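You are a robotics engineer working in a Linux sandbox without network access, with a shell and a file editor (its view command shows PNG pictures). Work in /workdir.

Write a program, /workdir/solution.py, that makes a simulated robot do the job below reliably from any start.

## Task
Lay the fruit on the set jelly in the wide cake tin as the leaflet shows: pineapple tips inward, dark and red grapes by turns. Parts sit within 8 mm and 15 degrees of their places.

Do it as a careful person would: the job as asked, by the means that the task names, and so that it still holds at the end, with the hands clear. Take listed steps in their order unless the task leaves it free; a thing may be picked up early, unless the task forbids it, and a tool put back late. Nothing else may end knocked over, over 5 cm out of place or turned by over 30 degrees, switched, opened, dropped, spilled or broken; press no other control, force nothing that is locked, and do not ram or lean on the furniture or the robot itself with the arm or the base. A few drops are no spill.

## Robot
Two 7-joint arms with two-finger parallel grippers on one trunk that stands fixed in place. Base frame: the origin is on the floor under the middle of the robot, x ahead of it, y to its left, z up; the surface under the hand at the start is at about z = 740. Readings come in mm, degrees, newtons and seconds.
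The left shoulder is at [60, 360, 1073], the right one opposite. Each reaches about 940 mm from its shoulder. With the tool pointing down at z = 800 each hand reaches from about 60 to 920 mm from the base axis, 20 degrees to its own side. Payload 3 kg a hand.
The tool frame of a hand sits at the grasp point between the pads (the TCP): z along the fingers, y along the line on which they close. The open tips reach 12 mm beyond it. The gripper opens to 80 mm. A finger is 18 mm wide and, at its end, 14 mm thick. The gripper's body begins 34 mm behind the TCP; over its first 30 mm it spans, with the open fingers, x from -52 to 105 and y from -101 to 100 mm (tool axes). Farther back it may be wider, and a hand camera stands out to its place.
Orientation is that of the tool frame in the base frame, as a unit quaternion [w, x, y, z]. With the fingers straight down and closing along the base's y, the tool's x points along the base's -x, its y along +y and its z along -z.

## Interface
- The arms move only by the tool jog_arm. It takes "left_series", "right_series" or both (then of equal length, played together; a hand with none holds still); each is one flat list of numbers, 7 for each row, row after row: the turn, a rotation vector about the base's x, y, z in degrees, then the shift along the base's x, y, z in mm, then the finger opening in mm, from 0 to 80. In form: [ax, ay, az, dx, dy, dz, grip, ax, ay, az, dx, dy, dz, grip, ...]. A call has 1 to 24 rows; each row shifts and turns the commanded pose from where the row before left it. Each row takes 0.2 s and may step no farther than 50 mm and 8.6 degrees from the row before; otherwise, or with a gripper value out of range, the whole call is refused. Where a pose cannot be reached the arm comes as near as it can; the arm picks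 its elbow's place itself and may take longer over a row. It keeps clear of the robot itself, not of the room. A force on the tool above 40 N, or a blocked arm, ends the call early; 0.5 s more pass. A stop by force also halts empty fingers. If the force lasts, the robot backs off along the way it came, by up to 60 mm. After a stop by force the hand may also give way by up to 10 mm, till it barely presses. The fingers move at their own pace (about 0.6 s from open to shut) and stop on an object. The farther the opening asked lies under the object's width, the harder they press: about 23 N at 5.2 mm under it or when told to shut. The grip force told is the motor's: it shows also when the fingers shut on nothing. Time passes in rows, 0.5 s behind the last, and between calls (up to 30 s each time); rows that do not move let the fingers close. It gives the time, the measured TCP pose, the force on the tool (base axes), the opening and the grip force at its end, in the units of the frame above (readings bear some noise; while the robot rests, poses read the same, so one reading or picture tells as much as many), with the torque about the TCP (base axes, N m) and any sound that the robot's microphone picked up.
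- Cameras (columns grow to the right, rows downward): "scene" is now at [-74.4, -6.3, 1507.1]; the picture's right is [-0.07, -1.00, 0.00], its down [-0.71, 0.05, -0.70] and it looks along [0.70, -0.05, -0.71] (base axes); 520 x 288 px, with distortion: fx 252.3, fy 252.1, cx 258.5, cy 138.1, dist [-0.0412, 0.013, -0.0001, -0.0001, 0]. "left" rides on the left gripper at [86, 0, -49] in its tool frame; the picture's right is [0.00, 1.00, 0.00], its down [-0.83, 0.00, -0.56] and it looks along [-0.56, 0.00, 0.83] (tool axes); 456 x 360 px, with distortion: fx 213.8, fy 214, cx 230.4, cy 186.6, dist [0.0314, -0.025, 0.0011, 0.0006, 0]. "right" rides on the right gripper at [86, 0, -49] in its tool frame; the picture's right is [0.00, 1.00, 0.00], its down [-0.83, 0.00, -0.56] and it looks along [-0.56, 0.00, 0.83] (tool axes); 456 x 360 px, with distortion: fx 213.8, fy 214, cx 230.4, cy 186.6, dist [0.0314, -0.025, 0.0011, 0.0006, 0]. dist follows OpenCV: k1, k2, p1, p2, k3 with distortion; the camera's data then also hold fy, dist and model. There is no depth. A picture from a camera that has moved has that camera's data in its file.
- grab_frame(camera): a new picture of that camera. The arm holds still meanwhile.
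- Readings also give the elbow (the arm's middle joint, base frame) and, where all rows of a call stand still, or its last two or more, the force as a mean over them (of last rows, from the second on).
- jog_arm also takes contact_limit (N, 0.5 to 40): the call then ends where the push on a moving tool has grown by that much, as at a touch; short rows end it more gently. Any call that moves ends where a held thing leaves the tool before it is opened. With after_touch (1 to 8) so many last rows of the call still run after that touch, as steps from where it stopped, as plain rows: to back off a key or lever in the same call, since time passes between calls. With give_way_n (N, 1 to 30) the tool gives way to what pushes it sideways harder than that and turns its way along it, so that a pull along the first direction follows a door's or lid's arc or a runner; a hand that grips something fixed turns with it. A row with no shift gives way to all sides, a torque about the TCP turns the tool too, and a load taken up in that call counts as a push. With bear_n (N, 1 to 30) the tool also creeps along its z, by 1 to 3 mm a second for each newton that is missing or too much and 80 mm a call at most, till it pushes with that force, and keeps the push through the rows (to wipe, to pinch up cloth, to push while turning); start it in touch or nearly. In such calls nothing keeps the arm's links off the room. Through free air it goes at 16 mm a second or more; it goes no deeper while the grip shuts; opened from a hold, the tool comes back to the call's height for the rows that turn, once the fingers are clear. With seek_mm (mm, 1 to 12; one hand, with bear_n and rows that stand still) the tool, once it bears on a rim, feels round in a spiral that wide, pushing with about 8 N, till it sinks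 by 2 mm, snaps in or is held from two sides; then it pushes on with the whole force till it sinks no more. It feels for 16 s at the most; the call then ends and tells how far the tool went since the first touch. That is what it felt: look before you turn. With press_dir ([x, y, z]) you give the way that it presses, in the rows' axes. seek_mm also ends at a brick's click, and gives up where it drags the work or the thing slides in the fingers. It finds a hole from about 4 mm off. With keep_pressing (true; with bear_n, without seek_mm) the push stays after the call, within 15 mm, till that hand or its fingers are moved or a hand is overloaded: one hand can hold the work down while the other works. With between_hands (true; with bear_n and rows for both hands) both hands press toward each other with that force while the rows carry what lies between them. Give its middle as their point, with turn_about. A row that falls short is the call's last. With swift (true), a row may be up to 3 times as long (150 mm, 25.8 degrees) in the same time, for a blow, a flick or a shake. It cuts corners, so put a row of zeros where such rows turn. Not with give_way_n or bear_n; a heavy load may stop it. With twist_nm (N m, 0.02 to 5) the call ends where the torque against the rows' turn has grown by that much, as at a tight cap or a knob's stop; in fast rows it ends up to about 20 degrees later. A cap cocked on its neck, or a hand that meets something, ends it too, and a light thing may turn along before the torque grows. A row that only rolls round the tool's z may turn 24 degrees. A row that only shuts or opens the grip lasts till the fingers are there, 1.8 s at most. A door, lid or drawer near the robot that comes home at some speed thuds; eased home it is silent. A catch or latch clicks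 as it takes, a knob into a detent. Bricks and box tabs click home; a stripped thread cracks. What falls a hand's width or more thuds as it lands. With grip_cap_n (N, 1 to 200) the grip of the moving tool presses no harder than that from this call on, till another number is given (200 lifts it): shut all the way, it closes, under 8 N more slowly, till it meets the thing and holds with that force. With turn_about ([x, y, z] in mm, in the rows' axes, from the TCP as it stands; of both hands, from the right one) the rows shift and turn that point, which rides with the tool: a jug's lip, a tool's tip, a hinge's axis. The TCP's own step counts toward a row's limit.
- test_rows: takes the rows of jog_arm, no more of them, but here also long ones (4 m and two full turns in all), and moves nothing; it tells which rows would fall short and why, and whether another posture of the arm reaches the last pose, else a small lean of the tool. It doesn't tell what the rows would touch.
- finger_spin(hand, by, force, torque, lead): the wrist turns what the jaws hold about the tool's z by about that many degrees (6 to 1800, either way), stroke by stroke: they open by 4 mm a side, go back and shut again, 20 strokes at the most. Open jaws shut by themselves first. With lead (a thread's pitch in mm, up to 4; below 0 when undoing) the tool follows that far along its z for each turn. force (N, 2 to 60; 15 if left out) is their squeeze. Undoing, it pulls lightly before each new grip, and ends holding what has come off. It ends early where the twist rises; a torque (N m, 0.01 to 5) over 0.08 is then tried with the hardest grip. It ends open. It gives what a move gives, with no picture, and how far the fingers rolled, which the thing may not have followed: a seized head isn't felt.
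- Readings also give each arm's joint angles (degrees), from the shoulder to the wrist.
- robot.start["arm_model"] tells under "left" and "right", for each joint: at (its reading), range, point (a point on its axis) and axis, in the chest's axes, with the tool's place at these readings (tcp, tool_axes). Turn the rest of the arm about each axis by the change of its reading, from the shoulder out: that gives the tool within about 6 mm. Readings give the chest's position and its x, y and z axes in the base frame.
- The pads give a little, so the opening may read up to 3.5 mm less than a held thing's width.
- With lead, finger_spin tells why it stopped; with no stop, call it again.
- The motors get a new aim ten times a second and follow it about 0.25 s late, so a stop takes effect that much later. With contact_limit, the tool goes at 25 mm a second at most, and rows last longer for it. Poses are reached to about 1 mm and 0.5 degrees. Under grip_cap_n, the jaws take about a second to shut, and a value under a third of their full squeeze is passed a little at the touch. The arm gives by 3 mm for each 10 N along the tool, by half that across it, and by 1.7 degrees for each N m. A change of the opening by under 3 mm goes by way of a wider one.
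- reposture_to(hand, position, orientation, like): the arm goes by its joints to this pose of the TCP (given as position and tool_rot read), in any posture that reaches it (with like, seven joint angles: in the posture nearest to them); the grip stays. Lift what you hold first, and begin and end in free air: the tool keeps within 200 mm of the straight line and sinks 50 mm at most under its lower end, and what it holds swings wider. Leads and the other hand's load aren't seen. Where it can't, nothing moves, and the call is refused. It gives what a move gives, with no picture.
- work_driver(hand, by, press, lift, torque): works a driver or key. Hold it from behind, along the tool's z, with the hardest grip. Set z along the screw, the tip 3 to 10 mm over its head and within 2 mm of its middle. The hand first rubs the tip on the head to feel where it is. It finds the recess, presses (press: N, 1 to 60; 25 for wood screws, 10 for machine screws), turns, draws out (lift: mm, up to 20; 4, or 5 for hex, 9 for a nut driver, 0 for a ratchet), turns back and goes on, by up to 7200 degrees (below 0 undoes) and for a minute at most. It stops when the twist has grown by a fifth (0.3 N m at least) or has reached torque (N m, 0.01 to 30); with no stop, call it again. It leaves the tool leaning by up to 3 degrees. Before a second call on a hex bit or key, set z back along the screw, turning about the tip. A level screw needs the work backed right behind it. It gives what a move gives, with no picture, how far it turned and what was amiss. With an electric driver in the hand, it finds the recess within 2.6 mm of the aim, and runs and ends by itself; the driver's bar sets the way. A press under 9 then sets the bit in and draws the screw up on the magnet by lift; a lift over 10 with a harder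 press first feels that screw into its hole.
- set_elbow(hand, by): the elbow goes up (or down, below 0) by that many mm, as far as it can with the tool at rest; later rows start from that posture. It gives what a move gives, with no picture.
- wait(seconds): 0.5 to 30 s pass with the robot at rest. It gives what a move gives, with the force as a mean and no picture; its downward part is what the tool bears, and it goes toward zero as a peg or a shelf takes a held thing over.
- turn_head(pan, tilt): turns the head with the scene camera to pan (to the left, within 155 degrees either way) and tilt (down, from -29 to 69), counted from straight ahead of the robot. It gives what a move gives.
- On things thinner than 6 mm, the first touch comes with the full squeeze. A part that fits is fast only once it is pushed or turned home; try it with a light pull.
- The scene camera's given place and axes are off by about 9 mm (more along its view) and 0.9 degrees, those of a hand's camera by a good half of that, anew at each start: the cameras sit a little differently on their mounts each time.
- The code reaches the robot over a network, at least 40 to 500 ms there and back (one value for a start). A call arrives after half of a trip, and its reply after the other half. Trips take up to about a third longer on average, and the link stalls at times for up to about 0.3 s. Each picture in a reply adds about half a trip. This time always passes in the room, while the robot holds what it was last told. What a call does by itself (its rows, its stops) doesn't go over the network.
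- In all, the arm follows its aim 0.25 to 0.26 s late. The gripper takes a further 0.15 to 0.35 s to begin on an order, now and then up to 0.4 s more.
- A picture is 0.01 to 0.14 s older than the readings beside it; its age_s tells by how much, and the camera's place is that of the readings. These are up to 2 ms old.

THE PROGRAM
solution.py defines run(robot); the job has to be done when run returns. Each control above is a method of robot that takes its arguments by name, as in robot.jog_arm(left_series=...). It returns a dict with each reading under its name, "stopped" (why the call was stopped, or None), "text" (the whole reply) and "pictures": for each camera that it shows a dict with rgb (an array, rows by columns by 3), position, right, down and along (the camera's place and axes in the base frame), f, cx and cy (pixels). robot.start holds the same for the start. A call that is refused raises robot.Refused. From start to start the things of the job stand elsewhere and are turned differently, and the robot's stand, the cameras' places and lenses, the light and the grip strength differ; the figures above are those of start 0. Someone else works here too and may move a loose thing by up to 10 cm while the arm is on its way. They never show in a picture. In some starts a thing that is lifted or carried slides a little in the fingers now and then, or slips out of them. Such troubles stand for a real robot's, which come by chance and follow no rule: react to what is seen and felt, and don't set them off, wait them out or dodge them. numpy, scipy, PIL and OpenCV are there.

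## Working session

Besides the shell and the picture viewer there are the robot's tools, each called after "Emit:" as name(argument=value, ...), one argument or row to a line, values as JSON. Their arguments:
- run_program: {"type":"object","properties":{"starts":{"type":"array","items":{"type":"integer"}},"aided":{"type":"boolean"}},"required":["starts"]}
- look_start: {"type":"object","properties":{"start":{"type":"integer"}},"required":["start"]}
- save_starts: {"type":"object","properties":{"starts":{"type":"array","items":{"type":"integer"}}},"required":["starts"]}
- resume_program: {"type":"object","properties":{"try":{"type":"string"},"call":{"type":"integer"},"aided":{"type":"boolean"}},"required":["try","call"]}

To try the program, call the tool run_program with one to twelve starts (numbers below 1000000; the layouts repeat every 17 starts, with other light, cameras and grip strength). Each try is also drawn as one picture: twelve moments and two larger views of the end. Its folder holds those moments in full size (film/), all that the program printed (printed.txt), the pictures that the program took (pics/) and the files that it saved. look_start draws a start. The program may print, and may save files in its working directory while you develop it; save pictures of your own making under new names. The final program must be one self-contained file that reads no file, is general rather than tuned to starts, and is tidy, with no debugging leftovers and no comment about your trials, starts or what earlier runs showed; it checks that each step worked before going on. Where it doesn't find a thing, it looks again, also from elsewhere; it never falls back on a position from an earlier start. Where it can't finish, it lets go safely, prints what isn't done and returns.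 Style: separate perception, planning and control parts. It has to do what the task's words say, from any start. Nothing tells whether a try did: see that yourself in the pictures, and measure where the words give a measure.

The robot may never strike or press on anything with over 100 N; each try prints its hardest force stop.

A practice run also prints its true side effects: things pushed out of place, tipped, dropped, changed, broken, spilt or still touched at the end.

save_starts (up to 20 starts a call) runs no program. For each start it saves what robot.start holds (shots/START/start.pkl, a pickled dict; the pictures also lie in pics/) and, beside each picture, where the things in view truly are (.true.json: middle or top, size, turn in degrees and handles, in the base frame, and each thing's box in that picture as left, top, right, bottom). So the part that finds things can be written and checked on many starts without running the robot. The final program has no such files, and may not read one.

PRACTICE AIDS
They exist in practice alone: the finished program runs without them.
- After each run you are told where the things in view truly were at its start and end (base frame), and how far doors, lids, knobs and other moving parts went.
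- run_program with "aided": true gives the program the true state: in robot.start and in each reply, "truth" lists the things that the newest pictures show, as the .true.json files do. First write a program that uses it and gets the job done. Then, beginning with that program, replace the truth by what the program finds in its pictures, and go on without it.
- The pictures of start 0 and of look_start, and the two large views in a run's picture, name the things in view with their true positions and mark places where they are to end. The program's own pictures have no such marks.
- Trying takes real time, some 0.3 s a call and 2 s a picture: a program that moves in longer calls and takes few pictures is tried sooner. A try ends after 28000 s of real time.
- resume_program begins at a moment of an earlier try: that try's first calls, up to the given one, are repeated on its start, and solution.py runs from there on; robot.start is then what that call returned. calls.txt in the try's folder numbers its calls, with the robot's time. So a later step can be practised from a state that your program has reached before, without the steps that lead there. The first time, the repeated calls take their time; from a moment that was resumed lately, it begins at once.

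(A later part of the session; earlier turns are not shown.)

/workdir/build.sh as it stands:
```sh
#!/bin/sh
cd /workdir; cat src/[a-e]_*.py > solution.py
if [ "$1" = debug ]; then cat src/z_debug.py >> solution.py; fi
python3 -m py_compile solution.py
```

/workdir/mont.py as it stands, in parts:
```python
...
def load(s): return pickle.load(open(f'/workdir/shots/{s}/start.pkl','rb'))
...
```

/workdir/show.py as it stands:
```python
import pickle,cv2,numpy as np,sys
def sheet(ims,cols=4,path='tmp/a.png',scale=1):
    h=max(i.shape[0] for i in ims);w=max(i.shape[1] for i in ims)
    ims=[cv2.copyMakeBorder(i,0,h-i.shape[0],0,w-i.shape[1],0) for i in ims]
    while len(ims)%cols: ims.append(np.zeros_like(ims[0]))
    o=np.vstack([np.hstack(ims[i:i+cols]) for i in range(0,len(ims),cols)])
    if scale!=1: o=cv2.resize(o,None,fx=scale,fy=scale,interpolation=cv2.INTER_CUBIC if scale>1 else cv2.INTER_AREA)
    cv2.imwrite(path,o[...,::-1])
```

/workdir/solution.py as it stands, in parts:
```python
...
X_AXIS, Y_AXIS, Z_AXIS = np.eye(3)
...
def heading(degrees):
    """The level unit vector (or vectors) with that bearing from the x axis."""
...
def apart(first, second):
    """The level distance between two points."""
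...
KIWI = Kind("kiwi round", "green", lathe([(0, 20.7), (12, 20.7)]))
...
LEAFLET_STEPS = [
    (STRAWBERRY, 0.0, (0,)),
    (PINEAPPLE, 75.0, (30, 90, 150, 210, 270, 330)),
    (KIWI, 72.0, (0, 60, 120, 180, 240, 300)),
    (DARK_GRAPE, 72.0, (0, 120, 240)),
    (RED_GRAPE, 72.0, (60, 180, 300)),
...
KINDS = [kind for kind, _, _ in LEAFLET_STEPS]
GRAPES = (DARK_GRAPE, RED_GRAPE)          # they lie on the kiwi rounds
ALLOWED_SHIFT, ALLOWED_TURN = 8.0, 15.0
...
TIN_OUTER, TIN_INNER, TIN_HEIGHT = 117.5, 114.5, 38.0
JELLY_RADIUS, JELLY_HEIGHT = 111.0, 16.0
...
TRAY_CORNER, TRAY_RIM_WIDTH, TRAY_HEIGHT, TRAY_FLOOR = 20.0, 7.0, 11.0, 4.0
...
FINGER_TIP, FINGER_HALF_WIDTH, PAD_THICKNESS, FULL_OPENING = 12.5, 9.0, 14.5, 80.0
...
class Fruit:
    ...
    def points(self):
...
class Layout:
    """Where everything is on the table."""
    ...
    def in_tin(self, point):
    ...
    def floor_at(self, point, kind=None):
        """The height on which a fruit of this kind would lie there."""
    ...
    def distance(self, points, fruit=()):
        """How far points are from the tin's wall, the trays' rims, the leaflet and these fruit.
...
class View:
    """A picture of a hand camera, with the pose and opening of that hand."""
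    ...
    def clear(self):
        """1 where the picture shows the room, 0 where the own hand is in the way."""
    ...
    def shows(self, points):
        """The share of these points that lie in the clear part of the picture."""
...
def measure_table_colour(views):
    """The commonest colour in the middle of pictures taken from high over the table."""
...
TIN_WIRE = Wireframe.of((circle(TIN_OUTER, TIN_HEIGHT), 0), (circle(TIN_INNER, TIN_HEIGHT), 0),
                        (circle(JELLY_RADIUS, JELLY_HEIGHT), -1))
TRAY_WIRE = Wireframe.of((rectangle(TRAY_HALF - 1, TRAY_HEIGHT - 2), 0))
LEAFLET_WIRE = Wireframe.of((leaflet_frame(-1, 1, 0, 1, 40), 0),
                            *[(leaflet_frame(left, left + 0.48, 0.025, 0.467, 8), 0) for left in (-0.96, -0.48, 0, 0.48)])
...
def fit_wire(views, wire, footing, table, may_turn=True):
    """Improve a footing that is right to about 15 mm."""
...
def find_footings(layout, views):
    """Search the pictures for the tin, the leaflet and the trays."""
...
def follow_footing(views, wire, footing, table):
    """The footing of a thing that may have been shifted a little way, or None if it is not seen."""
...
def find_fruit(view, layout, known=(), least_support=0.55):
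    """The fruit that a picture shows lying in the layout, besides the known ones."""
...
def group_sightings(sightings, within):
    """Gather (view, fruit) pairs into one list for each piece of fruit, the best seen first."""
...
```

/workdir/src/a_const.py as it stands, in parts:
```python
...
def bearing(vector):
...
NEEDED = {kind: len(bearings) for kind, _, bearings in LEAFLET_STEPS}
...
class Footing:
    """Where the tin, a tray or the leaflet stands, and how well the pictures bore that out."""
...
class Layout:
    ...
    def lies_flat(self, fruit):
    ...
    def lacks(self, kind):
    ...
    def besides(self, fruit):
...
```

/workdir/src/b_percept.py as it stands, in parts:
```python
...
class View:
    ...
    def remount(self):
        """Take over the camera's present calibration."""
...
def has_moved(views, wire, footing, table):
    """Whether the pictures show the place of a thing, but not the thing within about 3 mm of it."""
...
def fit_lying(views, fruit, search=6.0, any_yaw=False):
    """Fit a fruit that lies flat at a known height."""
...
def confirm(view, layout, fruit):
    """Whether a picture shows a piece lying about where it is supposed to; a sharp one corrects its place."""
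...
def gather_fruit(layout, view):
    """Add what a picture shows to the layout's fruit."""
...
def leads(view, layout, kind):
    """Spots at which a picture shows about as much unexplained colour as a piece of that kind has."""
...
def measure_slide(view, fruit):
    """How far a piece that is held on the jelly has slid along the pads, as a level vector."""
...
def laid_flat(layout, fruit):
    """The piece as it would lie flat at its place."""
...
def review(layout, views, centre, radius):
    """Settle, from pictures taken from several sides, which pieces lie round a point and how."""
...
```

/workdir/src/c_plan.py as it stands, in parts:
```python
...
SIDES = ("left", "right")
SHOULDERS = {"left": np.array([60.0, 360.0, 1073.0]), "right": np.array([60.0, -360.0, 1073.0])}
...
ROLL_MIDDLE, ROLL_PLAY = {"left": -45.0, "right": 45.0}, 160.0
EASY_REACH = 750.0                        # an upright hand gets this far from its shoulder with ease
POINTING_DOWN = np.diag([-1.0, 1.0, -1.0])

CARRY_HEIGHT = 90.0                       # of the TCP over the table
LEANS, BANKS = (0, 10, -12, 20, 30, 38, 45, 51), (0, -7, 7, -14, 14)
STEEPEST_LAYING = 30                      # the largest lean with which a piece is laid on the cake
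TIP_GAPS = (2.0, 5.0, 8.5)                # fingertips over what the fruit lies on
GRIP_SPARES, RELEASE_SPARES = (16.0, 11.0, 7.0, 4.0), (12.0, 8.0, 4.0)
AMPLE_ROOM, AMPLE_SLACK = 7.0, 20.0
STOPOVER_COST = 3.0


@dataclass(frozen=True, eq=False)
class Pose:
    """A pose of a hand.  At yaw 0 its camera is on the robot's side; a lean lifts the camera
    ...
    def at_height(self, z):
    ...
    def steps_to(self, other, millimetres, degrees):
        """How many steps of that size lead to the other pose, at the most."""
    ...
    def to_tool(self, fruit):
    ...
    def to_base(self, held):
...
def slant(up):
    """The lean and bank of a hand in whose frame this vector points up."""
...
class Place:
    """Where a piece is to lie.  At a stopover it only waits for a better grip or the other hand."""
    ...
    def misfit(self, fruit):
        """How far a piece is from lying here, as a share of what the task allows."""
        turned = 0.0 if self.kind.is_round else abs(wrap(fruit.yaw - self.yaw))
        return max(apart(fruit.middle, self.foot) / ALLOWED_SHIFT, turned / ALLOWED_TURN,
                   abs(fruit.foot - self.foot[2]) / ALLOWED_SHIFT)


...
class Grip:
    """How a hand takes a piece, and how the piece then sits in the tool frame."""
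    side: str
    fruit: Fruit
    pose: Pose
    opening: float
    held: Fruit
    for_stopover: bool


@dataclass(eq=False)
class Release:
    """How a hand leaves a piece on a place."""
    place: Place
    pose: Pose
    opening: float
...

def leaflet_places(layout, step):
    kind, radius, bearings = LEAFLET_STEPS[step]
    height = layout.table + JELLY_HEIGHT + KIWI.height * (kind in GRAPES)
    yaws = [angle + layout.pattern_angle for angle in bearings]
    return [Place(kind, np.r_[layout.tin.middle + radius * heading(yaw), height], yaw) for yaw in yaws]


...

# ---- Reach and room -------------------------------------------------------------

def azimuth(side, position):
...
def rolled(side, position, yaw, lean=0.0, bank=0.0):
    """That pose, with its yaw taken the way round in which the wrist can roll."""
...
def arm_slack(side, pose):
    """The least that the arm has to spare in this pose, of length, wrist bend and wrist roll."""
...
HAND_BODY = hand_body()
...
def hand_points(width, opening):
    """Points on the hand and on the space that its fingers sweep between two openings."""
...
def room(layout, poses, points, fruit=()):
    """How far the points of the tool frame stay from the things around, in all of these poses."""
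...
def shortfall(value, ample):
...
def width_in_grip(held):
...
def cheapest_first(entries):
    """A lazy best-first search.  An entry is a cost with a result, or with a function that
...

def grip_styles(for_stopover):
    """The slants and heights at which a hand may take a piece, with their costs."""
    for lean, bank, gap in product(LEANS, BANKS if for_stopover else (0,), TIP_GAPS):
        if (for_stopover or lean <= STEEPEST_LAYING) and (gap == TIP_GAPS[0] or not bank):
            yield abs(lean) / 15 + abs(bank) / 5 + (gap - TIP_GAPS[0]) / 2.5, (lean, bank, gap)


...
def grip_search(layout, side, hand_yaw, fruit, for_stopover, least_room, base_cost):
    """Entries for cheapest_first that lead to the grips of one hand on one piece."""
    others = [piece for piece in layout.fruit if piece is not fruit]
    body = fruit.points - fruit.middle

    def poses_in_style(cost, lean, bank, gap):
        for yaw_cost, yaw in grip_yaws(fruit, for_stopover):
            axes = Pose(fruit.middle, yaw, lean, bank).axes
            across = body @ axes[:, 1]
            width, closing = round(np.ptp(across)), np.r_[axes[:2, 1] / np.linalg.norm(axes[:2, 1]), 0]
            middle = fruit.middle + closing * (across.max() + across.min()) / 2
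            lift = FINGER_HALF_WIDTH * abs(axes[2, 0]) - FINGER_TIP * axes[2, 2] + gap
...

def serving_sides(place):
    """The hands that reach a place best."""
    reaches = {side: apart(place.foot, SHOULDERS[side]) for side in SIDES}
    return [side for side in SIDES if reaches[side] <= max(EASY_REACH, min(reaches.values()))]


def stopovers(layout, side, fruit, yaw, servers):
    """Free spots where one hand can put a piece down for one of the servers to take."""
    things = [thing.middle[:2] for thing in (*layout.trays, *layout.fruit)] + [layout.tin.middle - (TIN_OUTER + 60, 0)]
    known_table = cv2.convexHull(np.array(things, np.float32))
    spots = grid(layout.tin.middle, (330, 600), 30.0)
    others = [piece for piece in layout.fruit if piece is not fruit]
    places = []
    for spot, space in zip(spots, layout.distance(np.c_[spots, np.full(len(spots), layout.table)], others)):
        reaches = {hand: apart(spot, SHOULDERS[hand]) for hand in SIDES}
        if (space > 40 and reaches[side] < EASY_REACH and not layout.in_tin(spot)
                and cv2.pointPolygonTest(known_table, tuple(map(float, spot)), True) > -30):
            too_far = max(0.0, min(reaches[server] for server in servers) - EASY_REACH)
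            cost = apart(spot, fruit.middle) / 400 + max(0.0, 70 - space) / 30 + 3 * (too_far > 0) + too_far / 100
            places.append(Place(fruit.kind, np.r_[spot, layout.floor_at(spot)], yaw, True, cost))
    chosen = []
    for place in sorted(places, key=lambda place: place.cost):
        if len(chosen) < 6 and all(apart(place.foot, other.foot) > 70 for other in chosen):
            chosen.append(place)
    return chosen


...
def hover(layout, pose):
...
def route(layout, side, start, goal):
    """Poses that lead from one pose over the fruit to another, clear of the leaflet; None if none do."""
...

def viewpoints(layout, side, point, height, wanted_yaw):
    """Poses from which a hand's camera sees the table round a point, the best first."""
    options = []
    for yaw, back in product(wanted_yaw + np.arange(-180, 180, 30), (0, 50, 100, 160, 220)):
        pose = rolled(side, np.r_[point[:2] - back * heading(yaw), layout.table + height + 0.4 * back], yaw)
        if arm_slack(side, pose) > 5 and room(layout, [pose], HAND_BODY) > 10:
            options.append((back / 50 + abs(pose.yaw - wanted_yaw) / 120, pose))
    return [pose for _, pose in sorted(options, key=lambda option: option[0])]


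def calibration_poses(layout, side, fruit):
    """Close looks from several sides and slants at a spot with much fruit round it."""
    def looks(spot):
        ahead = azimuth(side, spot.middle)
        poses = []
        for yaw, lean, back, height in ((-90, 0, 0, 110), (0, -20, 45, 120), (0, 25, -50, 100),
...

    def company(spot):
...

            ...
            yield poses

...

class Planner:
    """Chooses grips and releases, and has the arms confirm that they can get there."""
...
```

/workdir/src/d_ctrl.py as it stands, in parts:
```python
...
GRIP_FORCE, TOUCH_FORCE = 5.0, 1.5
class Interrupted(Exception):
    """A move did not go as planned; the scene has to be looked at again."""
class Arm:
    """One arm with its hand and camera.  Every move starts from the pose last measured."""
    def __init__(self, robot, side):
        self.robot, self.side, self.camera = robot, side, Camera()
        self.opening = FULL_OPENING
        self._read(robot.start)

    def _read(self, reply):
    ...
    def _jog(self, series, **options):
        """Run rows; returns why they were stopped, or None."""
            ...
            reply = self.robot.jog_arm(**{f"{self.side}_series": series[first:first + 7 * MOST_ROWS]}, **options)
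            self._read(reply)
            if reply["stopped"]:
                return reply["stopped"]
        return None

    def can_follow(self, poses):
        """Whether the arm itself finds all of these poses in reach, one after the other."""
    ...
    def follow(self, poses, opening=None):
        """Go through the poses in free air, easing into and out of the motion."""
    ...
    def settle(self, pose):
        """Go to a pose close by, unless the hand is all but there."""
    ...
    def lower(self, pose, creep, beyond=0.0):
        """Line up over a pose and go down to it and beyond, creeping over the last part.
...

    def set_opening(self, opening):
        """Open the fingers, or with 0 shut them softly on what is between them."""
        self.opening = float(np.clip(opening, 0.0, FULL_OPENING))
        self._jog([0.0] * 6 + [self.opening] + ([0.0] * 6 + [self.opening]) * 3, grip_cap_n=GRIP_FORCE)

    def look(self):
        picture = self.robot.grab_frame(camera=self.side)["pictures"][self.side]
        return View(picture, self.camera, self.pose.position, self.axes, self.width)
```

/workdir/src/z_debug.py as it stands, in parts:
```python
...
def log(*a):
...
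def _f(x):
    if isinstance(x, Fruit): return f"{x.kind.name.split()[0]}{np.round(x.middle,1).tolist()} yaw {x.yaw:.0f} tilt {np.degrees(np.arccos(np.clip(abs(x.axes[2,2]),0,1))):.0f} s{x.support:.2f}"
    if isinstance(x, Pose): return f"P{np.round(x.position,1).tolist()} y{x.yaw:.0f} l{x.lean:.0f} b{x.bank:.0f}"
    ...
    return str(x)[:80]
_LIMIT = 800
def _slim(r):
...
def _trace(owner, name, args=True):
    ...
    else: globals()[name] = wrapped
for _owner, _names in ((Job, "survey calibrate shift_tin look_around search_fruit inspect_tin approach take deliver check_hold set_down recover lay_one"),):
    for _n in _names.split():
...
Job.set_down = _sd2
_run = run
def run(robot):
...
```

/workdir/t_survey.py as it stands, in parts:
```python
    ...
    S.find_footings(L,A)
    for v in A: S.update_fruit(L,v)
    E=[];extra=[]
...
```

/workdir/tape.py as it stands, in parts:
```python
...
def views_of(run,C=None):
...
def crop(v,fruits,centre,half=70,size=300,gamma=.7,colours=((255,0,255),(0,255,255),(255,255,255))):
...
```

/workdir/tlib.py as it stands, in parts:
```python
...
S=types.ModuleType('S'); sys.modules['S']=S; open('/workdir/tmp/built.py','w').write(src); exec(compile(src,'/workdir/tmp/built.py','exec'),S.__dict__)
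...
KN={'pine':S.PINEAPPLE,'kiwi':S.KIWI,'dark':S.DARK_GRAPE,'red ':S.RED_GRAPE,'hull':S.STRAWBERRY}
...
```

```bash
cd /workdir; python3 - <<'E'
p='src/c_plan.py'; s=open(p).read()
def rep(a,b):
    global s
    assert s.count(a)==1,(s.count(a),a)
    s=s.replace(a,b)
def between(a,b,new):
    global s
    i=s.index(a); j=s.index(b,i) if b else len(s); s=s[:i]+new+s[j:]
rep('''TIP_GAPS = (2.0, 5.0, 8.5)                # fingertips over what the fruit lies on
''','''TIP_GAPS = (2.0, 5.0, 8.5)                # fingertips over what the fruit lies on
ASKEW_LEANS, ASKEW_GAPS = (-28, -14, 0, 15, 30, 42, 50), (2.0, 5.0, 8.5, 12.0, 16.0)
''')
rep('''STOPOVER_COST = 3.0
''','''STOPOVER_COST = 3.0
NEAT, PASSABLE = 0.45, 0.75               # shares of the allowed shift and turn
''')
rep('''        return max(apart(fruit.middle, self.foot) / ALLOWED_SHIFT, turned / ALLOWED_TURN,
''','''        return max(apart(fruit.middle, self.foot) / ALLOWED_SHIFT, max(turned, fruit.tilt) / ALLOWED_TURN,
''')
rep('''    held: Fruit
    for_stopover: bool

''','''    held: Fruit
    for_stopover: bool

    def resembles(self, other):
        return (np.linalg.norm(self.pose.position - other.pose.position) < 6
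                and abs(self.pose.axes[:, 1] @ other.pose.axes[:, 1]) > np.cos(np.radians(12))
                and abs(self.pose.lean - other.pose.lean) < 12)

''')
between('def leaflet_places','# ---- Reach and room','''def leaflet_places(layout, kind):
    _, radius, bearings = LEAFLET_STEPS[KINDS.index(kind)]
    height = layout.table + JELLY_HEIGHT + KIWI.height * (kind in GRAPES)
    yaws = [angle + layout.pattern_angle for angle in bearings]
    return [Place(kind, np.r_[layout.tin.middle + radius * heading(yaw), height], yaw) for yaw in yaws]


def sort_out(layout, kind):
    """The places of a kind that are still open, and the pieces that are left for them."""
    spare, open_places = [fruit for fruit in layout.fruit if fruit.kind is kind], []
    for place in leaflet_places(layout, kind):
        best = min(spare, key=place.misfit, default=None)
        if best is not None and place.misfit(best) <= PASSABLE:
            spare.remove(best)
        else:
            open_places.append(place)
    return open_places, spare


def open_counts(layout):
    """For each kind that is not all in place, in the leaflet's order, how many places are open."""
    return {kind: number for kind in KINDS if (number := len(sort_out(layout, kind)[0]))}


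def strays(layout):
    """The pieces that lie askew, or in the tin but on no place."""
    return [fruit for kind in KINDS for fruit in sort_out(layout, kind)[1]
            if layout.in_tin(fruit.middle) or not layout.lies_flat(fruit)]


def is_pinned(layout, fruit):
    """Whether another piece lies on this one."""
    return any(other.middle[2] > fruit.middle[2] + 3 and layout.floor_at(other.middle) < other.top - other.kind.height - 3
               and Layout(layout.table).distance(other.points[other.points[:, 2] > fruit.top - 3] - 4 * Z_AXIS, [fruit]).min() < -1
               for other in layout.besides(fruit) if other.top > fruit.top)


def best_pattern_angle(layout):
    """How the pattern lies in the tin: as before, unless the tin has been turned with fruit in it."""
    def open_at(angle):
        return sum(open_counts(replace(layout, pattern_angle=angle)).values())

    angles = layout.pattern_angle + np.arange(-60, 60, 1.0)
    numbers = np.array([open_at(angle) for angle in angles])
    if numbers.min() > open_at(layout.pattern_angle) - 2:
        return layout.pattern_angle
    best = angles[numbers == numbers.min()]
    offsets = (best - best[0] + 60) % 120 - 60
    return float(best[0] + np.median(offsets[np.abs(offsets) < 15]))


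''')
between('def grip_styles','def serving_sides','''def grip_styles(for_stopover, askew):
    """The slants and heights at which a hand may take a piece, with their costs."""
    if askew:
        for lean, gap in product(ASKEW_LEANS, ASKEW_GAPS):
            yield abs(lean) / 60 + (gap - ASKEW_GAPS[0]) / 8, (lean, 0, gap)
        return
    for lean, bank, gap in product(LEANS, BANKS if for_stopover else (0,), TIP_GAPS):
        if (for_stopover or lean <= STEEPEST_LAYING) and (gap == TIP_GAPS[0] or not bank):
            yield abs(lean) / 15 + abs(bank) / 5 + (gap - TIP_GAPS[0]) / 2.5, (lean, bank, gap)


def grip_yaws(fruit, for_stopover):
    """The yaws at which a hand may take a piece, with their costs.  A wedge is best taken across."""
    if fruit.kind.is_round or fruit.tilt > 45:
        return [(0.0, yaw) for yaw in range(0, 360, 5 if for_stopover else 10)]
    return [(0.5 * (45 < offset % 180 < 135) + (abs((offset + 45) % 90 - 45) / 25) ** 2, fruit.yaw + offset)
            for offset in range(0, 360, 5 if for_stopover else 90)]


def levelling(up):
    """The lean and bank with which a hand holds a piece most nearly upright, and the tilt that is left.

    The piece's upward axis is given in the tool frame.
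    """
    lean, bank = slant(up)
    if not (min(ASKEW_LEANS) < lean < max(LEANS) + 1 and abs(bank) < max(BANKS) + 1):
        lean, bank = float(np.clip(np.degrees(np.arctan2(up[0], -up[2])), min(ASKEW_LEANS), max(ASKEW_LEANS))), 0.0
    return lean, bank, float(np.degrees(np.arccos(np.clip(Pose(np.zeros(3), 0.0, lean, bank).axes[2] @ up, -1, 1))))


def grip_search(layout, side, hand_yaw, fruit, for_stopover, least_room, base_cost):
    """Entries for cheapest_first that lead to the grips of one hand on one piece."""
    others, askew = layout.besides(fruit), not layout.lies_flat(fruit)
    body, foot = fruit.points - fruit.middle, fruit.foot

    def poses_in_style(cost, lean, bank, gap):
        for yaw_cost, yaw in grip_yaws(fruit, for_stopover):
            axes = Pose(fruit.middle, yaw, lean, bank).axes
            across = body @ axes[:, 1]
            width, closing = round(np.ptp(across)), np.r_[axes[:2, 1] / np.linalg.norm(axes[:2, 1]), 0]
            middle = fruit.middle + closing * (across.max() + across.min()) / 2
            lift = FINGER_HALF_WIDTH * abs(axes[2, 0]) - FINGER_TIP * axes[2, 2] + gap
            flanks = [across > across.max() - 2.6, across < across.min() + 2.6] if askew else [slice(None)]
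            flank_top = fruit.middle[2] + min(body[flank, 2].max() for flank in flanks)
            if foot + gap + (width + 25) * abs(axes[2, 1]) > flank_top - 2.5:
                continue
            if askew:
                yaw_cost += (levelling(fruit.axes[:, 2] @ axes)[2] + 60 * abs(fruit.axes[:, 2] @ closing)) / 20
            # Fingers that are open wide can stand off centre: one of them then sweeps the piece in.
            wide = [(opening, way) for opening, way in product((60, 80), (-1, 1))
                    if for_stopover and not askew and opening > width + 14]
            for opening, way in [(None, 0), *wide]:
                sweep = way and way * ((opening - width) / 2 - 3.5)
                height = foot + lift + ((opening or width + 10) / 2 + PAD_THICKNESS) * abs(axes[2, 1])
                pose = rolled(side, np.r_[(middle + sweep * closing)[:2], height], yaw, lean, bank)
                slack = arm_slack(side, pose)
                if slack > 0:
                    total = (cost + yaw_cost + abs(sweep) / 20 + 4 * shortfall(slack, AMPLE_SLACK)
                             + abs(pose.yaw - hand_yaw) / 400)
                    yield total, partial(with_room, total, pose, width, [opening] if way else width + np.array(GRIP_SPARES))

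    def with_room(cost, pose, width, openings):
        best_space, best_opening = -np.inf, None
        for opening in openings:
            if (opening - width) / 2 > best_space:
                space = min(room(layout, [pose], hand_points(width, opening), others), (opening - width) / 2)
                best_space, best_opening = max((best_space, best_opening), (space, opening), key=lambda pair: pair[0])
        lowest = (HAND_BODY @ pose.axes[2]).min() + pose.position[2]
        if best_space >= least_room and lowest > max(layout.table + TRAY_FLOOR, layout.floor_at(fruit.middle) + 2):
            held = pose.to_tool(fruit)
            closing = pose.axes[:, 1] * (1, 1, 0) @ pose.axes
            held.middle -= closing * (held.points[:, 1].max() + held.points[:, 1].min()) / 2
            yield cost + 6 * shortfall(best_space, AMPLE_ROOM), Grip(side, fruit, pose, best_opening, held, for_stopover)

    return [(base_cost + cost, partial(poses_in_style, base_cost + cost, *style))
            for cost, style in grip_styles(for_stopover, askew)]


def release_pose(side, held, place, yaw, lean, bank):
    """The pose with these angles in which a held piece, or failing that the hand, comes down to a place."""
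    at_origin, width = Pose(np.zeros(3), yaw, lean, bank), width_in_grip(held)
    hanging = at_origin.to_base(held)
    lowest = min(hanging.foot, (hand_points(width, width) @ at_origin.axes[2]).min() - 1)
    return rolled(side, place.foot - np.r_[hanging.middle[:2], lowest], yaw, lean, bank)


def releases(layout, side, hand_yaw, held, places, others, least_room):
    """The ways in which a hand can leave a held piece on one of the places, the best first."""
    width = width_in_grip(held)
    level_lean, bank, _ = levelling(held.axes[:, 2])

    def poses_on(cost, place, lean):
        fitting_yaw = place.yaw - (0.0 if held.kind.is_round else Pose(np.zeros(3), 0.0, lean, bank).to_base(held).yaw)
        for offset in range(-180, 180, 10) if held.kind.is_round or place.is_stopover else (0,):
            pose = release_pose(side, held, place, fitting_yaw + offset, lean, bank)
            slack = arm_slack(side, pose)
            if slack > 0:
                total = (cost + 2 * shortfall(slack, AMPLE_SLACK) + abs(pose.yaw - hand_yaw) / 400
                         + (not held.kind.is_round) * abs(offset) / 200)
                yield total, partial(with_room, total, place, pose)

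    def with_room(cost, place, pose):
        piece = held.points + TIP_GAPS[0] * pose.axes[2]
        space, spare = max((min(room(layout, [pose], np.vstack([hand_points(width, width + spare), piece]), others),
                                spare / 2 + 2), spare) for spare in RELEASE_SPARES)
        if space >= least_room:
            yield cost + 3 * shortfall(space, AMPLE_ROOM), Release(place, pose, width + spare)

    # At a stopover a piece may come down on its edge, so the hand can lean less than it should.
    return cheapest_first([(cost, partial(poses_on, cost, place, level_lean - less))
                           for place in places
                           for less in ((0, 10, 20) if place.is_stopover and level_lean > 25 else (0,))
                           for cost in [place.cost + less / 10]])


''')
rep('''def stopovers(layout, side, fruit, yaw, servers):
    """Free spots where one hand can put a piece down for one of the servers to take."""
''','''def stopovers(layout, side, fruit, final_place):
    """Free spots where one hand can put a piece down on its way to a place in the tin."""
    servers = serving_sides(final_place)
''')
rep('''    others = [piece for piece in layout.fruit if piece is not fruit]
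    places = []''','''    others, places = layout.besides(fruit), []''')
rep('layout.floor_at(spot)], yaw, True, cost))','layout.floor_at(spot)], final_place.yaw, True, cost))')
between('def viewpoints','def calibration_poses','''def viewpoints(layout, side, hand_yaw, point, distance, taken):
    """Poses whose camera is aimed at a point from another side than the views taken, the best first."""
    earlier = [(point - view.position) / np.linalg.norm(point - view.position) for view in taken]
    options = []
    for yaw, lean, farther in product(range(0, 360, 20), (0, -20, 25, 50), (0, 50, 130)):
        axes = Pose(point, yaw, lean).axes
        pose = rolled(side, point - axes @ (CAMERA_PLACE + (distance + farther) * CAMERA_AIM), yaw, lean)
        if pose.position[2] >= layout.table + CARRY_HEIGHT and arm_slack(side, pose) > 5:
            sameness = sum(shortfall(np.degrees(np.arccos(min(1.0, line @ axes @ CAMERA_AIM))), 60.0) for line in earlier)
            off_middle = abs(pose.yaw - azimuth(side, point) - ROLL_MIDDLE[side])
            options.append((farther / 60 + abs(lean) / 30 + abs(pose.yaw - hand_yaw) / 400 + 10 * sameness
                            + 0.5 * (not taken and off_middle < 80), pose))
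    return (pose for _, pose in sorted(options, key=lambda option: option[0]) if room(layout, [pose], HAND_BODY) > 8)


''')
rep('''POINTING_DOWN = np.diag([-1.0, 1.0, -1.0])
''','''POINTING_DOWN = np.diag([-1.0, 1.0, -1.0])
CAMERA_PLACE, CAMERA_AIM = np.array([86.0, 0.0, -49.0]), np.array([-0.56, 0.0, 0.828])    # in the tool frame
''')
between('class Planner',None,'''def moves(layout, hands, pieces, places, ways, least_room):
    """Grips on one of the pieces, the best first, each with its best releases.

    The hands are given as side: (yaw, cost).  The ways tell whether a grip is to lay the
    piece on one of the places (False), to bring it to a stopover (True), or either.
    """
    entries = [entry for (side, (yaw, cost)), fruit, for_stopover in product(hands.items(), pieces, ways)
               if not is_pinned(layout, fruit) and (for_stopover or layout.lies_flat(fruit))
               for entry in grip_search(layout, side, yaw, fruit, for_stopover, least_room, cost + STOPOVER_COST * for_stopover)]
    dead_ends = set()
    for grip in cheapest_first(entries):
        seat = grip.held.axes[:, 2] if grip.fruit.kind.is_round else grip.held.axes.ravel()
        hold = (grip.side, grip.for_stopover, grip.fruit.kind, *np.round([*seat * 20, *grip.held.middle]))
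        if hold in dead_ends:
            continue
        targets = stopovers(layout, grip.side, grip.fruit, places[0]) if grip.for_stopover else places
        options = list(islice(releases(layout, grip.side, grip.pose.yaw, grip.held, targets,
                                       layout.besides(grip.fruit), least_room), 3))
        if options:
            yield grip, options
        else:
            dead_ends.add(hold)


def visit(layout, side, start, stops):
    """The poses by which a hand comes down from above to each of the stops in turn, or None."""
    poses = [start]
    for stop in stops:
        way = route(layout, side, poses[-1], hover(layout, stop))
        if way is None:
            return None
        poses += [*way, stop, way[-1]]
    return poses[1:-1]


''')
open(p,'w').write(s)

p='src/d_ctrl.py'; s=open(p).read()
rep('''        self.opening = FULL_OPENING
        self._read''','''        self.opening = FULL_OPENING
        self.load = None      # the piece in the fingers, in the tool frame
        self._read''')
rep('''            self._read(reply)
            if reply["stopped"]:''','''            self._read(reply)
            if self.load and (self.width < 0.5 * width_in_grip(self.load) or "left the tool" in str(reply["stopped"])):
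                name, self.load = self.load.kind.name, None
                raise Interrupted(f"the {name} has slipped out")
            if reply["stopped"]:''')
between('    def set_opening',None,'''    def set_opening(self, opening):
        """Open the fingers, or with 0 shut them softly on what is between them."""
        self.load, self.opening = None, float(np.clip(opening, 0.0, FULL_OPENING))
        self._jog(([0.0] * 6 + [self.opening]) * 4, grip_cap_n=GRIP_FORCE)

    def look(self, at_load=False):
        picture = self.robot.grab_frame(camera=self.side)["pictures"][self.side]
        return View(picture, self.camera, self.pose.position, self.axes, self.width, None if at_load else self.load)


''')
open(p,'w').write(s)
E
cat > src/e_job.py <<'E'
# =============================================================================
# The job
# =============================================================================

SURVEY_HEIGHT = 290.0                     # of the TCP over the table
SURVEY_SPOTS = {"left": ((450, 580), (450, 250), (690, 250), (690, 580)),
                "right": ((450, -380), (450, -50), (690, -50), (690, -380))}
PARKED = {"left": Pose(np.array([350.0, 450.0, 1000.0])), "right": Pose(np.array([350.0, -450.0, 1000.0]))}
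STUDY_DISTANCE, STUDY_RADIUS, INSPECTION_DISTANCE = 175.0, 70.0, 205.0
MOST_ACTIONS, MOST_STOPOVERS_IN_A_ROW = 130, 4


class CannotFinish(Exception):
    """The job cannot go on."""


class Job:
    def __init__(self, robot):
        self.arms = {side: Arm(robot, side) for side in SIDES}
        self.arm = self.arms["left"]      # the one at work; the other is parked
        self.layout = Layout()
        self.last_views = []
        self.failed_grips = []
        self.stopovers_in_a_row = 0
        self.inspected_with = None        # the kinds that were still to lay at the last inspection

    # ---- Getting about ------------------------------------------------------------

    def use(self, side):
        """Change to the arm of that side, with the other one out of its way."""
        if side != self.arm.side:
            self.park()
            self.arm = self.arms[side]

    def park(self):
        self.arm.rise(self.layout.table + CARRY_HEIGHT)
        self.travel(PARKED[self.arm.side])

    def travel(self, goal, opening=None):
        arm = self.arm
        way = route(self.layout, arm.side, arm.pose, goal)
        if way is None:
            raise Interrupted(f"there is no clear way for the {arm.side} hand")
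        if arm.pose.steps_to(goal, 2.5, 2.0) > 1 or opening not in (None, arm.opening):
            arm.follow(way, opening)

    def can_visit(self, *stops):
        poses = visit(self.layout, self.arm.side, self.arm.pose, stops)
        return poses is not None and self.arm.can_follow(poses)

    def look_from(self, poses):
        """A picture from the first of these poses that the hand can get to, or None."""
        arm = self.arm
        arm.rise(self.layout.table + CARRY_HEIGHT)
        for pose in islice(poses, 12):
            way = route(self.layout, arm.side, arm.pose, pose)
            if way and arm.can_follow(way):
                arm.follow(way, None if arm.load else FULL_OPENING)
                return arm.look()
        return None

    # ---- Finding things -----------------------------------------------------------

    def sweep(self, side, yaw=0.0):
        """Pictures of one half of the table from high above."""
        self.use(side)
        views = [self.look_from([rolled(side, np.r_[spot, self.layout.table + SURVEY_HEIGHT], yaw)])
                 for spot in SURVEY_SPOTS[side]]
        return [view for view in views if view]

    def survey(self):
        """Find all things, and how each camera sits on its hand."""
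        layout = self.layout
        self.use("right")
        views = {side: self.sweep(side) for side in SIDES}
        for side in SIDES:
            self.arms[side].camera.table_colour = measure_table_colour(views[side])
        find_footings(layout, views["left"] + views["right"])
        for yaw in (90.0, -90.0):
            if layout.tin is None or layout.leaflet is None:
                for side in SIDES:
                    views[side] += self.sweep(side, yaw)
                find_footings(layout, views["left"] + views["right"])
        if layout.tin is None or layout.leaflet is None:
            raise CannotFinish("the tin or the leaflet was not found")
        high_views = views["left"] + views["right"]
        layout.table += np.mean([self.calibrate(side, views[side]) for side in reversed(SIDES)])
        for side in SIDES:
            calibrate(self.arms[side].camera, views[side], layout, heights_known=True)
        layout.tin = fit_wire(high_views, TIN_WIRE, layout.tin, layout.table, may_turn=False)
        layout.leaflet = fit_wire(high_views, LEAFLET_WIRE, layout.leaflet, layout.table)
        layout.trays = [fit_wire(high_views, TRAY_WIRE, tray, layout.table) for tray in layout.trays]
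        for view in views["left"] + views["right"]:
            gather_fruit(layout, view)

    def calibrate(self, side, views):
        """Add close pictures to the views till they give the camera's mounting; returns the table's rise."""
        self.use(side)
        sightings = [(view, fruit) for view in views for fruit in find_fruit(view, self.layout)]
        fruit = [group[0][1] for group in group_sightings(sightings, 26.0)]
        for poses in islice(calibration_poses(self.layout, side, fruit), 3):
            close_views = [view for view in (self.look_from([pose]) for pose in poses) if view]
            rise = calibrate(self.arm.camera, views + close_views, self.layout, heights_known=False)
            if rise is not None:
                views += close_views
                return rise
        raise CannotFinish(f"the {side} camera could not be calibrated")

    def circle(self, point, distance):
        """Pictures of a point from three sides."""
        reaches = {side: apart(point, SHOULDERS[side]) for side in SIDES}
        if not self.arm.load and reaches[self.arm.side] > EASY_REACH - 80:
            self.use(min(SIDES, key=reaches.get))
        self.last_views = views = []
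        for _ in range(3):
            view = self.look_from(viewpoints(self.layout, self.arm.side, self.arm.pose.yaw, point, distance, views))
            views += [view] if view else []
        return views

    def study(self, point):
        """Settle which pieces lie round a point, and how."""
        layout = self.layout
        point = np.r_[point[:2], layout.floor_at(point) + 8]
        views = self.circle(point, STUDY_DISTANCE)
        if apart(point, layout.tin.middle) < TIN_OUTER + 30 or has_moved(views, TIN_WIRE, layout.tin, layout.table):
            self.inspected_with = None
        review(layout, views, point, STUDY_RADIUS)

    def find_tin(self):
        """Measure the tin from close by, wherever it has gone; returns the pictures."""
        layout = self.layout
        for _ in range(4):
            views = self.circle(np.r_[layout.tin.middle, layout.table + JELLY_HEIGHT], INSPECTION_DISTANCE)
            tin = follow_footing(views, TIN_WIRE, layout.tin, layout.table)
            is_close = tin is not None and apart(tin.middle, layout.tin.middle) < 4
            tin = tin or follow_footing(self.sweep(self.arm.side), TIN_WIRE, layout.tin, layout.table)
            if tin and not is_close:
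                layout.fruit = [fruit for fruit in layout.fruit if not layout.in_tin(fruit.middle)]
            layout.tin = tin or layout.tin
            if is_close:
                return views
        raise CannotFinish("the tin was not found again")

    def inspect_tin(self):
        """Settle where the tin stands and what lies in it."""
        layout = self.layout
        review(layout, self.find_tin(), np.r_[layout.tin.middle, layout.table + JELLY_HEIGHT], TIN_OUTER)
        layout.pattern_angle = best_pattern_angle(layout)
        self.inspected_with = list(open_counts(layout))

    def search(self, kind):
        """Follow up each patch of a missing piece's colour, in the last pictures and then all over the table."""
        layout, tried = self.layout, []
        sweeps = (self.sweep(side, yaw) for yaw, side in product((0.0, 90.0, -90.0, 180.0), SIDES))
        for views in chain([self.last_views], sweeps):
            for spot in [spot for view in views for spot in leads(view, layout, kind)]:
                if all(apart(spot, other) > 30 for other in tried):
                    tried.append(spot)
                    self.study(spot)
                    if not layout.lacks(kind):
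                        return
        raise CannotFinish(f"a {kind.name} was not found")

    # ---- Choosing a move ------------------------------------------------------------

    def choose_move(self, pieces, places, ways, sides=SIDES):
        """The best grip and release that the arm confirms it can reach, or None."""
        for least_room in (0.5, -3.0):
            hands = {side: (self.arms[side].pose.yaw, 0.5 * (side != self.arm.side)) for side in sides}
            untried = (move for move in moves(self.layout, hands, pieces, places, ways, least_room)
                       if not any(move[0].resembles(grip) for grip in self.failed_grips))
            for grip, options in islice(untried, 40):
                self.use(grip.side)
                if self.can_visit(grip.pose):
                    release = next((option for option in options if self.can_visit(grip.pose, option.pose)), None)
                    if release:
                        return grip, release
        return None

    def move_one(self, pieces, is_due):
        """Lay one of these pieces of a kind if they are due, or else bring it to a better spot.

        If none can be got at, a piece that is in the way is put aside.
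        """
        layout, kind = self.layout, pieces[0].kind
        places = sort_out(layout, kind)[0] or leaflet_places(layout, kind)
        may_stop_over = self.stopovers_in_a_row < MOST_STOPOVERS_IN_A_ROW or not is_due
        ways = [False] * is_due + [True] * may_stop_over
        move = self.choose_move(pieces, places, ways)
        if move is None:
            self.failed_grips.clear()
            neighbours = sorted(layout.besides(pieces[0]), key=lambda other: apart(other.middle, pieces[0].middle))
            ways = [True]
            move = next(filter(None, (self.choose_move([other], places, ways) for other in neighbours[:3]
                                      if apart(other.middle, pieces[0].middle) < 80)), None)
        if move is None:
            raise CannotFinish(f"no way was found to move a {kind.name}")
        grip, release = self.approach(move[0], places, ways)
        self.stopovers_in_a_row = (self.stopovers_in_a_row + layout.lies_flat(grip.fruit)) * grip.for_stopover
        piece = self.carry(grip, release)
        for _ in range(2):
            if release.place.is_stopover or release.place.misfit(piece) <= NEAT:
                break
            touch_up = self.choose_move([piece], [release.place], [False], [self.arm.side])
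            if touch_up is None:
                break
            piece = self.carry(*touch_up)

    # ---- Taking and laying a piece ----------------------------------------------------

    def approach(self, grip, places, ways):
        """Bring the hand over a piece, and settle grip and release by a close look."""
        layout, arm, fruit = self.layout, self.arm, grip.fruit
        self.travel(hover(layout, grip.pose), grip.opening)
        view = arm.look()
        if not confirm(view, layout, fruit) and not fruit.is_studied:
            raise Interrupted(f"the {fruit.kind.name} does not show as expected")
        for other in layout.besides(fruit):
            if apart(other.middle, fruit.middle) < 90:
                confirm(view, layout, other)
        move = self.choose_move([fruit], places, ways, [arm.side])
        if move is None:
            raise Interrupted(f"no grip is left on the {fruit.kind.name}")
        return move

    def carry(self, grip, release):
        """Move a piece; returns it as it then lies."""
        was_askew = not self.layout.lies_flat(grip.fruit)
        self.take(grip)
        return self.deliver(release, was_askew)

    def take(self, grip):
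        """Grip the piece and lift it."""
        layout, arm = self.layout, self.arm
        self.travel(hover(layout, grip.pose), grip.opening)
        arm.settle(hover(layout, grip.pose))
        if abs(arm.width - grip.opening) > 1.5:
            arm.set_opening(grip.opening)
        self.failed_grips.append(grip)
        if arm.lower(grip.pose, creep=4):
            if arm.pose.position[2] > grip.pose.position[2] + 2.5:
                raise Interrupted("the fingers met something on their way down")
            arm.rise(arm.pose.position[2] + 2.1)
        arm.set_opening(0.0)
        if not 0.6 < arm.width / width_in_grip(grip.held) < 1.25:
            raise Interrupted(f"the fingers did not get the {grip.held.kind.name}")
        self.failed_grips.pop()
        arm.load, layout.fruit = grip.held, layout.besides(grip.fruit)
        arm.rise(layout.table + CARRY_HEIGHT)

    def deliver(self, release, was_askew):
        """Carry the load over its place, lay it down and see how it lies; returns the piece."""
        layout, arm, place = self.layout, self.arm, release.place
        self.travel(hover(layout, release.pose))
        if not place.is_stopover and has_moved([arm.look()], TIN_WIRE, layout.tin, layout.table):
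            before = layout.tin.middle
            self.inspect_tin()
            if apart(before, layout.tin.middle) > 2:
                raise Interrupted("the tin has been moved")
            self.travel(hover(layout, release.pose))
        piece = self.set_down(release)
        layout.fruit.append(piece)
        arm.rise(layout.table + CARRY_HEIGHT)
        view = arm.look()
        if not place.is_stopover and has_moved([view], TIN_WIRE, layout.tin, layout.table):
            self.inspected_with = None
            raise Interrupted("the tin may have been moved")
        if was_askew or not confirm(view, layout, piece):
            raise Interrupted(f"it is not sure how the {piece.kind.name} lies")
        return piece

    def set_down(self, release):
        """Lower the load till it touches, make up for a slide in the fingers, and let go."""
        layout, arm, pose, place = self.layout, self.arm, release.pose, release.place
        arm.settle(hover(layout, pose))
        for may_correct in (not place.is_stopover, False):
            leeway = 16 if place.is_stopover else 9
            touched = arm.lower(pose, creep=leeway - 2, beyond=7)
            if not touched or arm.pose.position[2] > pose.position[2] + leeway:
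                raise Interrupted(f"the {place.kind.name} did not come down on its place")
            piece = laid_flat(layout, arm.pose.to_base(arm.load))
            slide = measure_slide(arm.look(at_load=True), piece) if may_correct else np.zeros(3)
            corrected = replace(pose, position=pose.position - slide)
            hand = hand_points(round(arm.width), round(release.opening))
            if np.linalg.norm(slide) < 3 or arm_slack(arm.side, corrected) < -5 or room(layout, [corrected], hand, layout.fruit) < 0:
                break
            arm.load, pose = replace(arm.load, middle=arm.load.middle + slide @ arm.axes), corrected
            arm.rise(arm.pose.position[2] + 6)
            arm.settle(pose.at_height(arm.pose.position[2]))
        arm.set_opening(release.opening)
        return piece

    def put_aside(self):
        """Leave the load on a free spot, from where it can be taken anew."""
        layout, arm = self.layout, self.arm
        spots = stopovers(layout, arm.side, arm.pose.to_base(arm.load), leaflet_places(layout, arm.load.kind)[0])
        options = releases(layout, arm.side, arm.pose.yaw, arm.load, spots, layout.fruit, 0.5)
        release = next((option for option in islice(options, 20) if self.can_visit(option.pose)), None)
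        if release is None:
            raise CannotFinish(f"there is no room to put the {arm.load.kind.name} down")
        self.deliver(release, was_askew=True)

    def get_clear(self):
        """Lift the hand; fingers that are shut on anything but a load open first."""
        arm = self.arm
        if arm.opening == 0 and not arm.load:
            arm.set_opening(arm.width + 8)
        arm.rise(self.layout.table + CARRY_HEIGHT)

    # ---- The steps of the leaflet -------------------------------------------------------

    def act(self):
        """Do the next thing that the state of the table calls for; returns False when nothing is left."""
        layout = self.layout
        to_lay, lost = list(open_counts(layout)), [kind for kind in KINDS if layout.lacks(kind)]
        loose = [fruit for fruit in strays(layout) if not is_pinned(layout, fruit)]
        if to_lay != self.inspected_with:
            self.inspect_tin()
        elif self.arm.load:
            self.put_aside()
        elif loose:
            stray = max(loose, key=lambda fruit: fruit.top - fruit.kind.height)
            self.move_one([stray], is_due=to_lay[:1] == [stray.kind])
        elif lost:
            self.search(lost[0])
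        elif to_lay:
            self.move_one(sort_out(layout, to_lay[0])[1], is_due=True)
        else:
            return False
        return True

    def lay_fruit(self):
        trouble_spot = None
        for _ in range(MOST_ACTIONS):
            try:
                if trouble_spot is not None:
                    self.get_clear()
                    self.study(trouble_spot)
                    trouble_spot = None
                elif not self.act():
                    return
            except Interrupted as reason:
                print(f"Looking again: {reason}.")
                trouble_spot = self.arm.pose.position if trouble_spot is None else trouble_spot
        raise CannotFinish("too many tries were needed")

    def withdraw(self):
        """End with the hands empty and clear of the table."""
        with suppress(Interrupted, CannotFinish):
            self.get_clear()
            if self.arm.load:
                self.put_aside()
        with suppress(Interrupted):
            self.park()


def run(robot):
    job = Job(robot)
    try:
        job.survey()
        job.lay_fruit()
        print("The fruit lies in the tin as the leaflet shows.")
    except (CannotFinish, Interrupted, robot.Refused) as reason:
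        left_over = open_counts(job.layout) if job.layout.tin else NEEDED
        print(f"Not finished: {reason}. Still to lay:", ", ".join(f"{number} x {kind.name}" for kind, number in left_over.items()))
    job.withdraw()
E
./build.sh && python3 -m pyflakes solution.py
```

```text
python3.13: No module named pyflakes
```

```bash
cd /workdir; python3 - <<'E'
p='src/c_plan.py'; s=open(p).read()
i=s.index('def is_pinned'); j=s.index('def best_pattern_angle')
s=s[:i]+'''def is_pinned(layout, fruit):
    """Whether another piece lies on this one."""
    for other in layout.besides(fruit):
        is_raised = other.tilt > 1 or other.foot > layout.floor_at(other.middle) + 5
        if is_raised and other.middle[2] > fruit.middle[2] + 2:
            shadow = np.vstack([other.points, other.middle]) * (1, 1, 0) + fruit.foot * Z_AXIS
            if Layout().distance(shadow, [fruit]).min() < -2:
                return True
    return False


'''+s[j:]
open(p,'w').write(s)
p='src/z_debug.py'; s=open(p).read()
i=s.index('for _owner, _names'); j=s.index('_run = run')
s=s[:i]+'''for _n in "survey calibrate study find_tin inspect_tin search move_one approach take deliver set_down put_aside withdraw".split(): _trace(Job, _n)
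_trace(Job, "choose_move", False)
_trace(None, "measure_slide")
_confirm = confirm
def confirm(view, layout, fruit):
    before = _f(fruit); r = _confirm(view, layout, fruit)
    if len(_TAPE) > 75: log("   confirm", r, before, "->", _f(fruit))
    return r
_hm = has_moved
def has_moved(*a):
    r = _hm(*a)
    if r: log("   has_moved")
    return r
_review = review
def review(layout, views, centre, radius):
    t = _time.process_time(); _review(layout, views, centre, radius)
    log("REVIEW", len(views), _f(centre), "tin", _f(layout.tin), "cpu %.1f" % (_time.process_time() - t))
    for f in layout.fruit:
        if apart(f.middle, centre) < radius + 10: log("     ", _f(f))
_dl = Job.deliver
def _dl2(self, release, was_askew):
    piece = _dl(self, release, was_askew)
    log("LAID", _f(piece), "want", _f(release.place), "misfit %.2f" % release.place.misfit(piece)); return piece
Job.deliver = _dl2
'''+s[j:]
s=s.replace('_LIMIT = 800','_LIMIT = 1100').replace("np.degrees(np.arccos(np.clip(abs(x.axes[2,2]),0,1)))","x.tilt")
open(p,'w').write(s)
E
sed -i 's/S.update_fruit(L,v)/S.gather_fruit(L,v)/' t_survey.py
cat > t_top.py <<'E'
from tape import *
import show,sys,time
ims=[]
for run,tin,ty in (('runs/018_start21',(640,160),(415,-115)),('runs/018_start25',(659,84),(365,-165))):
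    V,C=views_of(run); c=C['left']; c.table_colour=S.measure_table_colour(V[:8])
    L=S.Layout(740.,S.Footing(np.array(tin,float)),S.Footing(np.array([920,tin[1]+15.])),[S.Footing(np.array([660.,y])) for y in ty])
    W=V[:5]+(V[11:16] if '21' in run else [])
    print(S.calibrate(c,W,L,True),c.shift,c.twist)
    for v in V: v.remount()
    states=[int(l[1:l.index(']')]) for l in open(run+'/log.txt') if 'state' in l]
    for n in states:
        i=[k for k,v in enumerate(V) if v.n==n][0]; vs=V[i-2:i+1]
        t=min([t for t in V[i].truth if t['name'][:4] in KN],key=lambda t:S.apart(t['centre'],V[i].tool_position))
        L.fruit=[]; t0=time.time(); cen=np.array(t['centre']); S.review(L,vs,cen+(12,-9,0),60)
        print(n,t['name'][:4],t['centre'],t['yaw'],t['tilt'],'|',[(f.kind.name[:4],(f.middle-cen).round(1).tolist(),round(f.tilt),round(S.bearing(f.axes[:,2])),round(f.support,2),round(S.fit_lying(vs,S.laid_flat(L,f),any_yaw=True).support,2)) for f in L.fruit],'t%.1f'%(time.time()-t0))
        if t['tilt']>20: ims+=[crop(v,L.fruit,cen,half=45,size=170) for v in vs]
show.sheet(ims[:36],9)
E
OMP_NUM_THREADS=1 python3 t_top.py
```

```text
None [0. 0. 0.] [0. 0. 0.]
19 hull [559.0, 719.0, 759.0] 118.0 0 | [('stra', [-0.8, -0.3, 0.0], 0, 0, 0.73, 0.74)] t0.9
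35 hull [554.0, 731.0, 754.0] -14.0 107 | [('stra', [-1.0, 1.8, 0.7], 110, 136, 0.78, 0.43)] t0.9
51 hull [567.0, 712.0, 759.0] 126.0 0 | [('stra', [-0.2, -0.1, 0.0], 0, 0, 0.75, 0.74)] t0.9
67 hull [570.0, 707.0, 759.0] 126.0 0 | [('stra', [-1.0, -0.2, 0.0], 0, 0, 0.75, 0.76)] t0.9
86 pine [480.0, 620.0, 747.0] -44.0 0 | [('pine', [-1.4, 1.3, 0.5], 0, 0, 0.73, 0.72), ('stra', [90.5, 88.8, 14.2], 9, -124, 0.83, 0.95)] t2.2
102 pine [484.0, 616.0, 759.0] 135.0 90 | [('pine', [-1.8, 1.2, 0.5], 87, 135, 0.8, 0.27), ('stra', [86.8, 93.3, 2.4], 10, -125, 0.83, 0.94)] t2.0
118 pine [479.0, 615.0, 747.0] -38.0 0 | [('pine', [-0.5, 0.6, 0.5], 0, 0, 0.73, 0.72), ('stra', [90.6, 92.1, 14.7], 11, -120, 0.83, 0.95), ('red ', [30.2, 20.1, 60.7], 100, 160, 0.45, 0.0)] t2.7
134 pine [487.0, 619.0, 750.0] -137.0 90 | [('pine', [-1.5, 1.5, 0.5], 87, 133, 0.8, 0.55), ('stra', [83.7, 89.7, 11.6], 11, -118, 0.84, 0.94)] t2.0
-0.002263136946226041 [ 1.57324589 -0.07201066  2.4805807 ] [-0.06077111 -0.06629043  0.20970801]
19 dark [561.0, 689.0, 748.0] 107.0 0 | [('dark', [0.1, 0.2, 0.0], 0, 0, 0.85, 0.85)] t0.4
35 dark [558.0, 694.0, 748.0] -19.0 162 | [('dark', [-0.1, -0.3, 1.3], 155, 153, 0.88, 0.35)] t0.4
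51 dark [561.0, 688.0, 749.0] 20.0 100 | [('dark', [0.4, 0.9, 1.3], 95, -53, 0.86, 0.48)] t0.4
67 dark [554.0, 696.0, 748.0] -2.0 162 | [('dark', [-0.0, 0.2, 1.2], 152, -91, 0.87, 0.36)] t0.4
83 dark [557.0, 691.0, 749.0] 47.0 100 | [('dark', [0.2, 0.3, 1.2], 96, 151, 0.86, 0.32)] t0.4
99 dark [557.0, 687.0, 748.0] -15.0 162 | [('dark', [-0.0, 0.1, 1.6], 149, -7, 0.9, 0.28)] t1.2
115 dark [559.0, 683.0, 749.0] -8.0 100 | [('dark', [0.2, 0.2, 1.2], 96, -52, 0.85, 0.44)] t1.2
128 dark [574.0, 666.0, 749.0] -13.0 100 | [('dark', [-0.2, -0.1, 1.2], 95, -56, 0.87, 0.45)] t0.5
141 dark [590.0, 650.0, 749.0] -12.0 100 | [('dark', [-0.6, 0.3, 1.1], 97, -58, 0.89, 0.47)] t0.4
```

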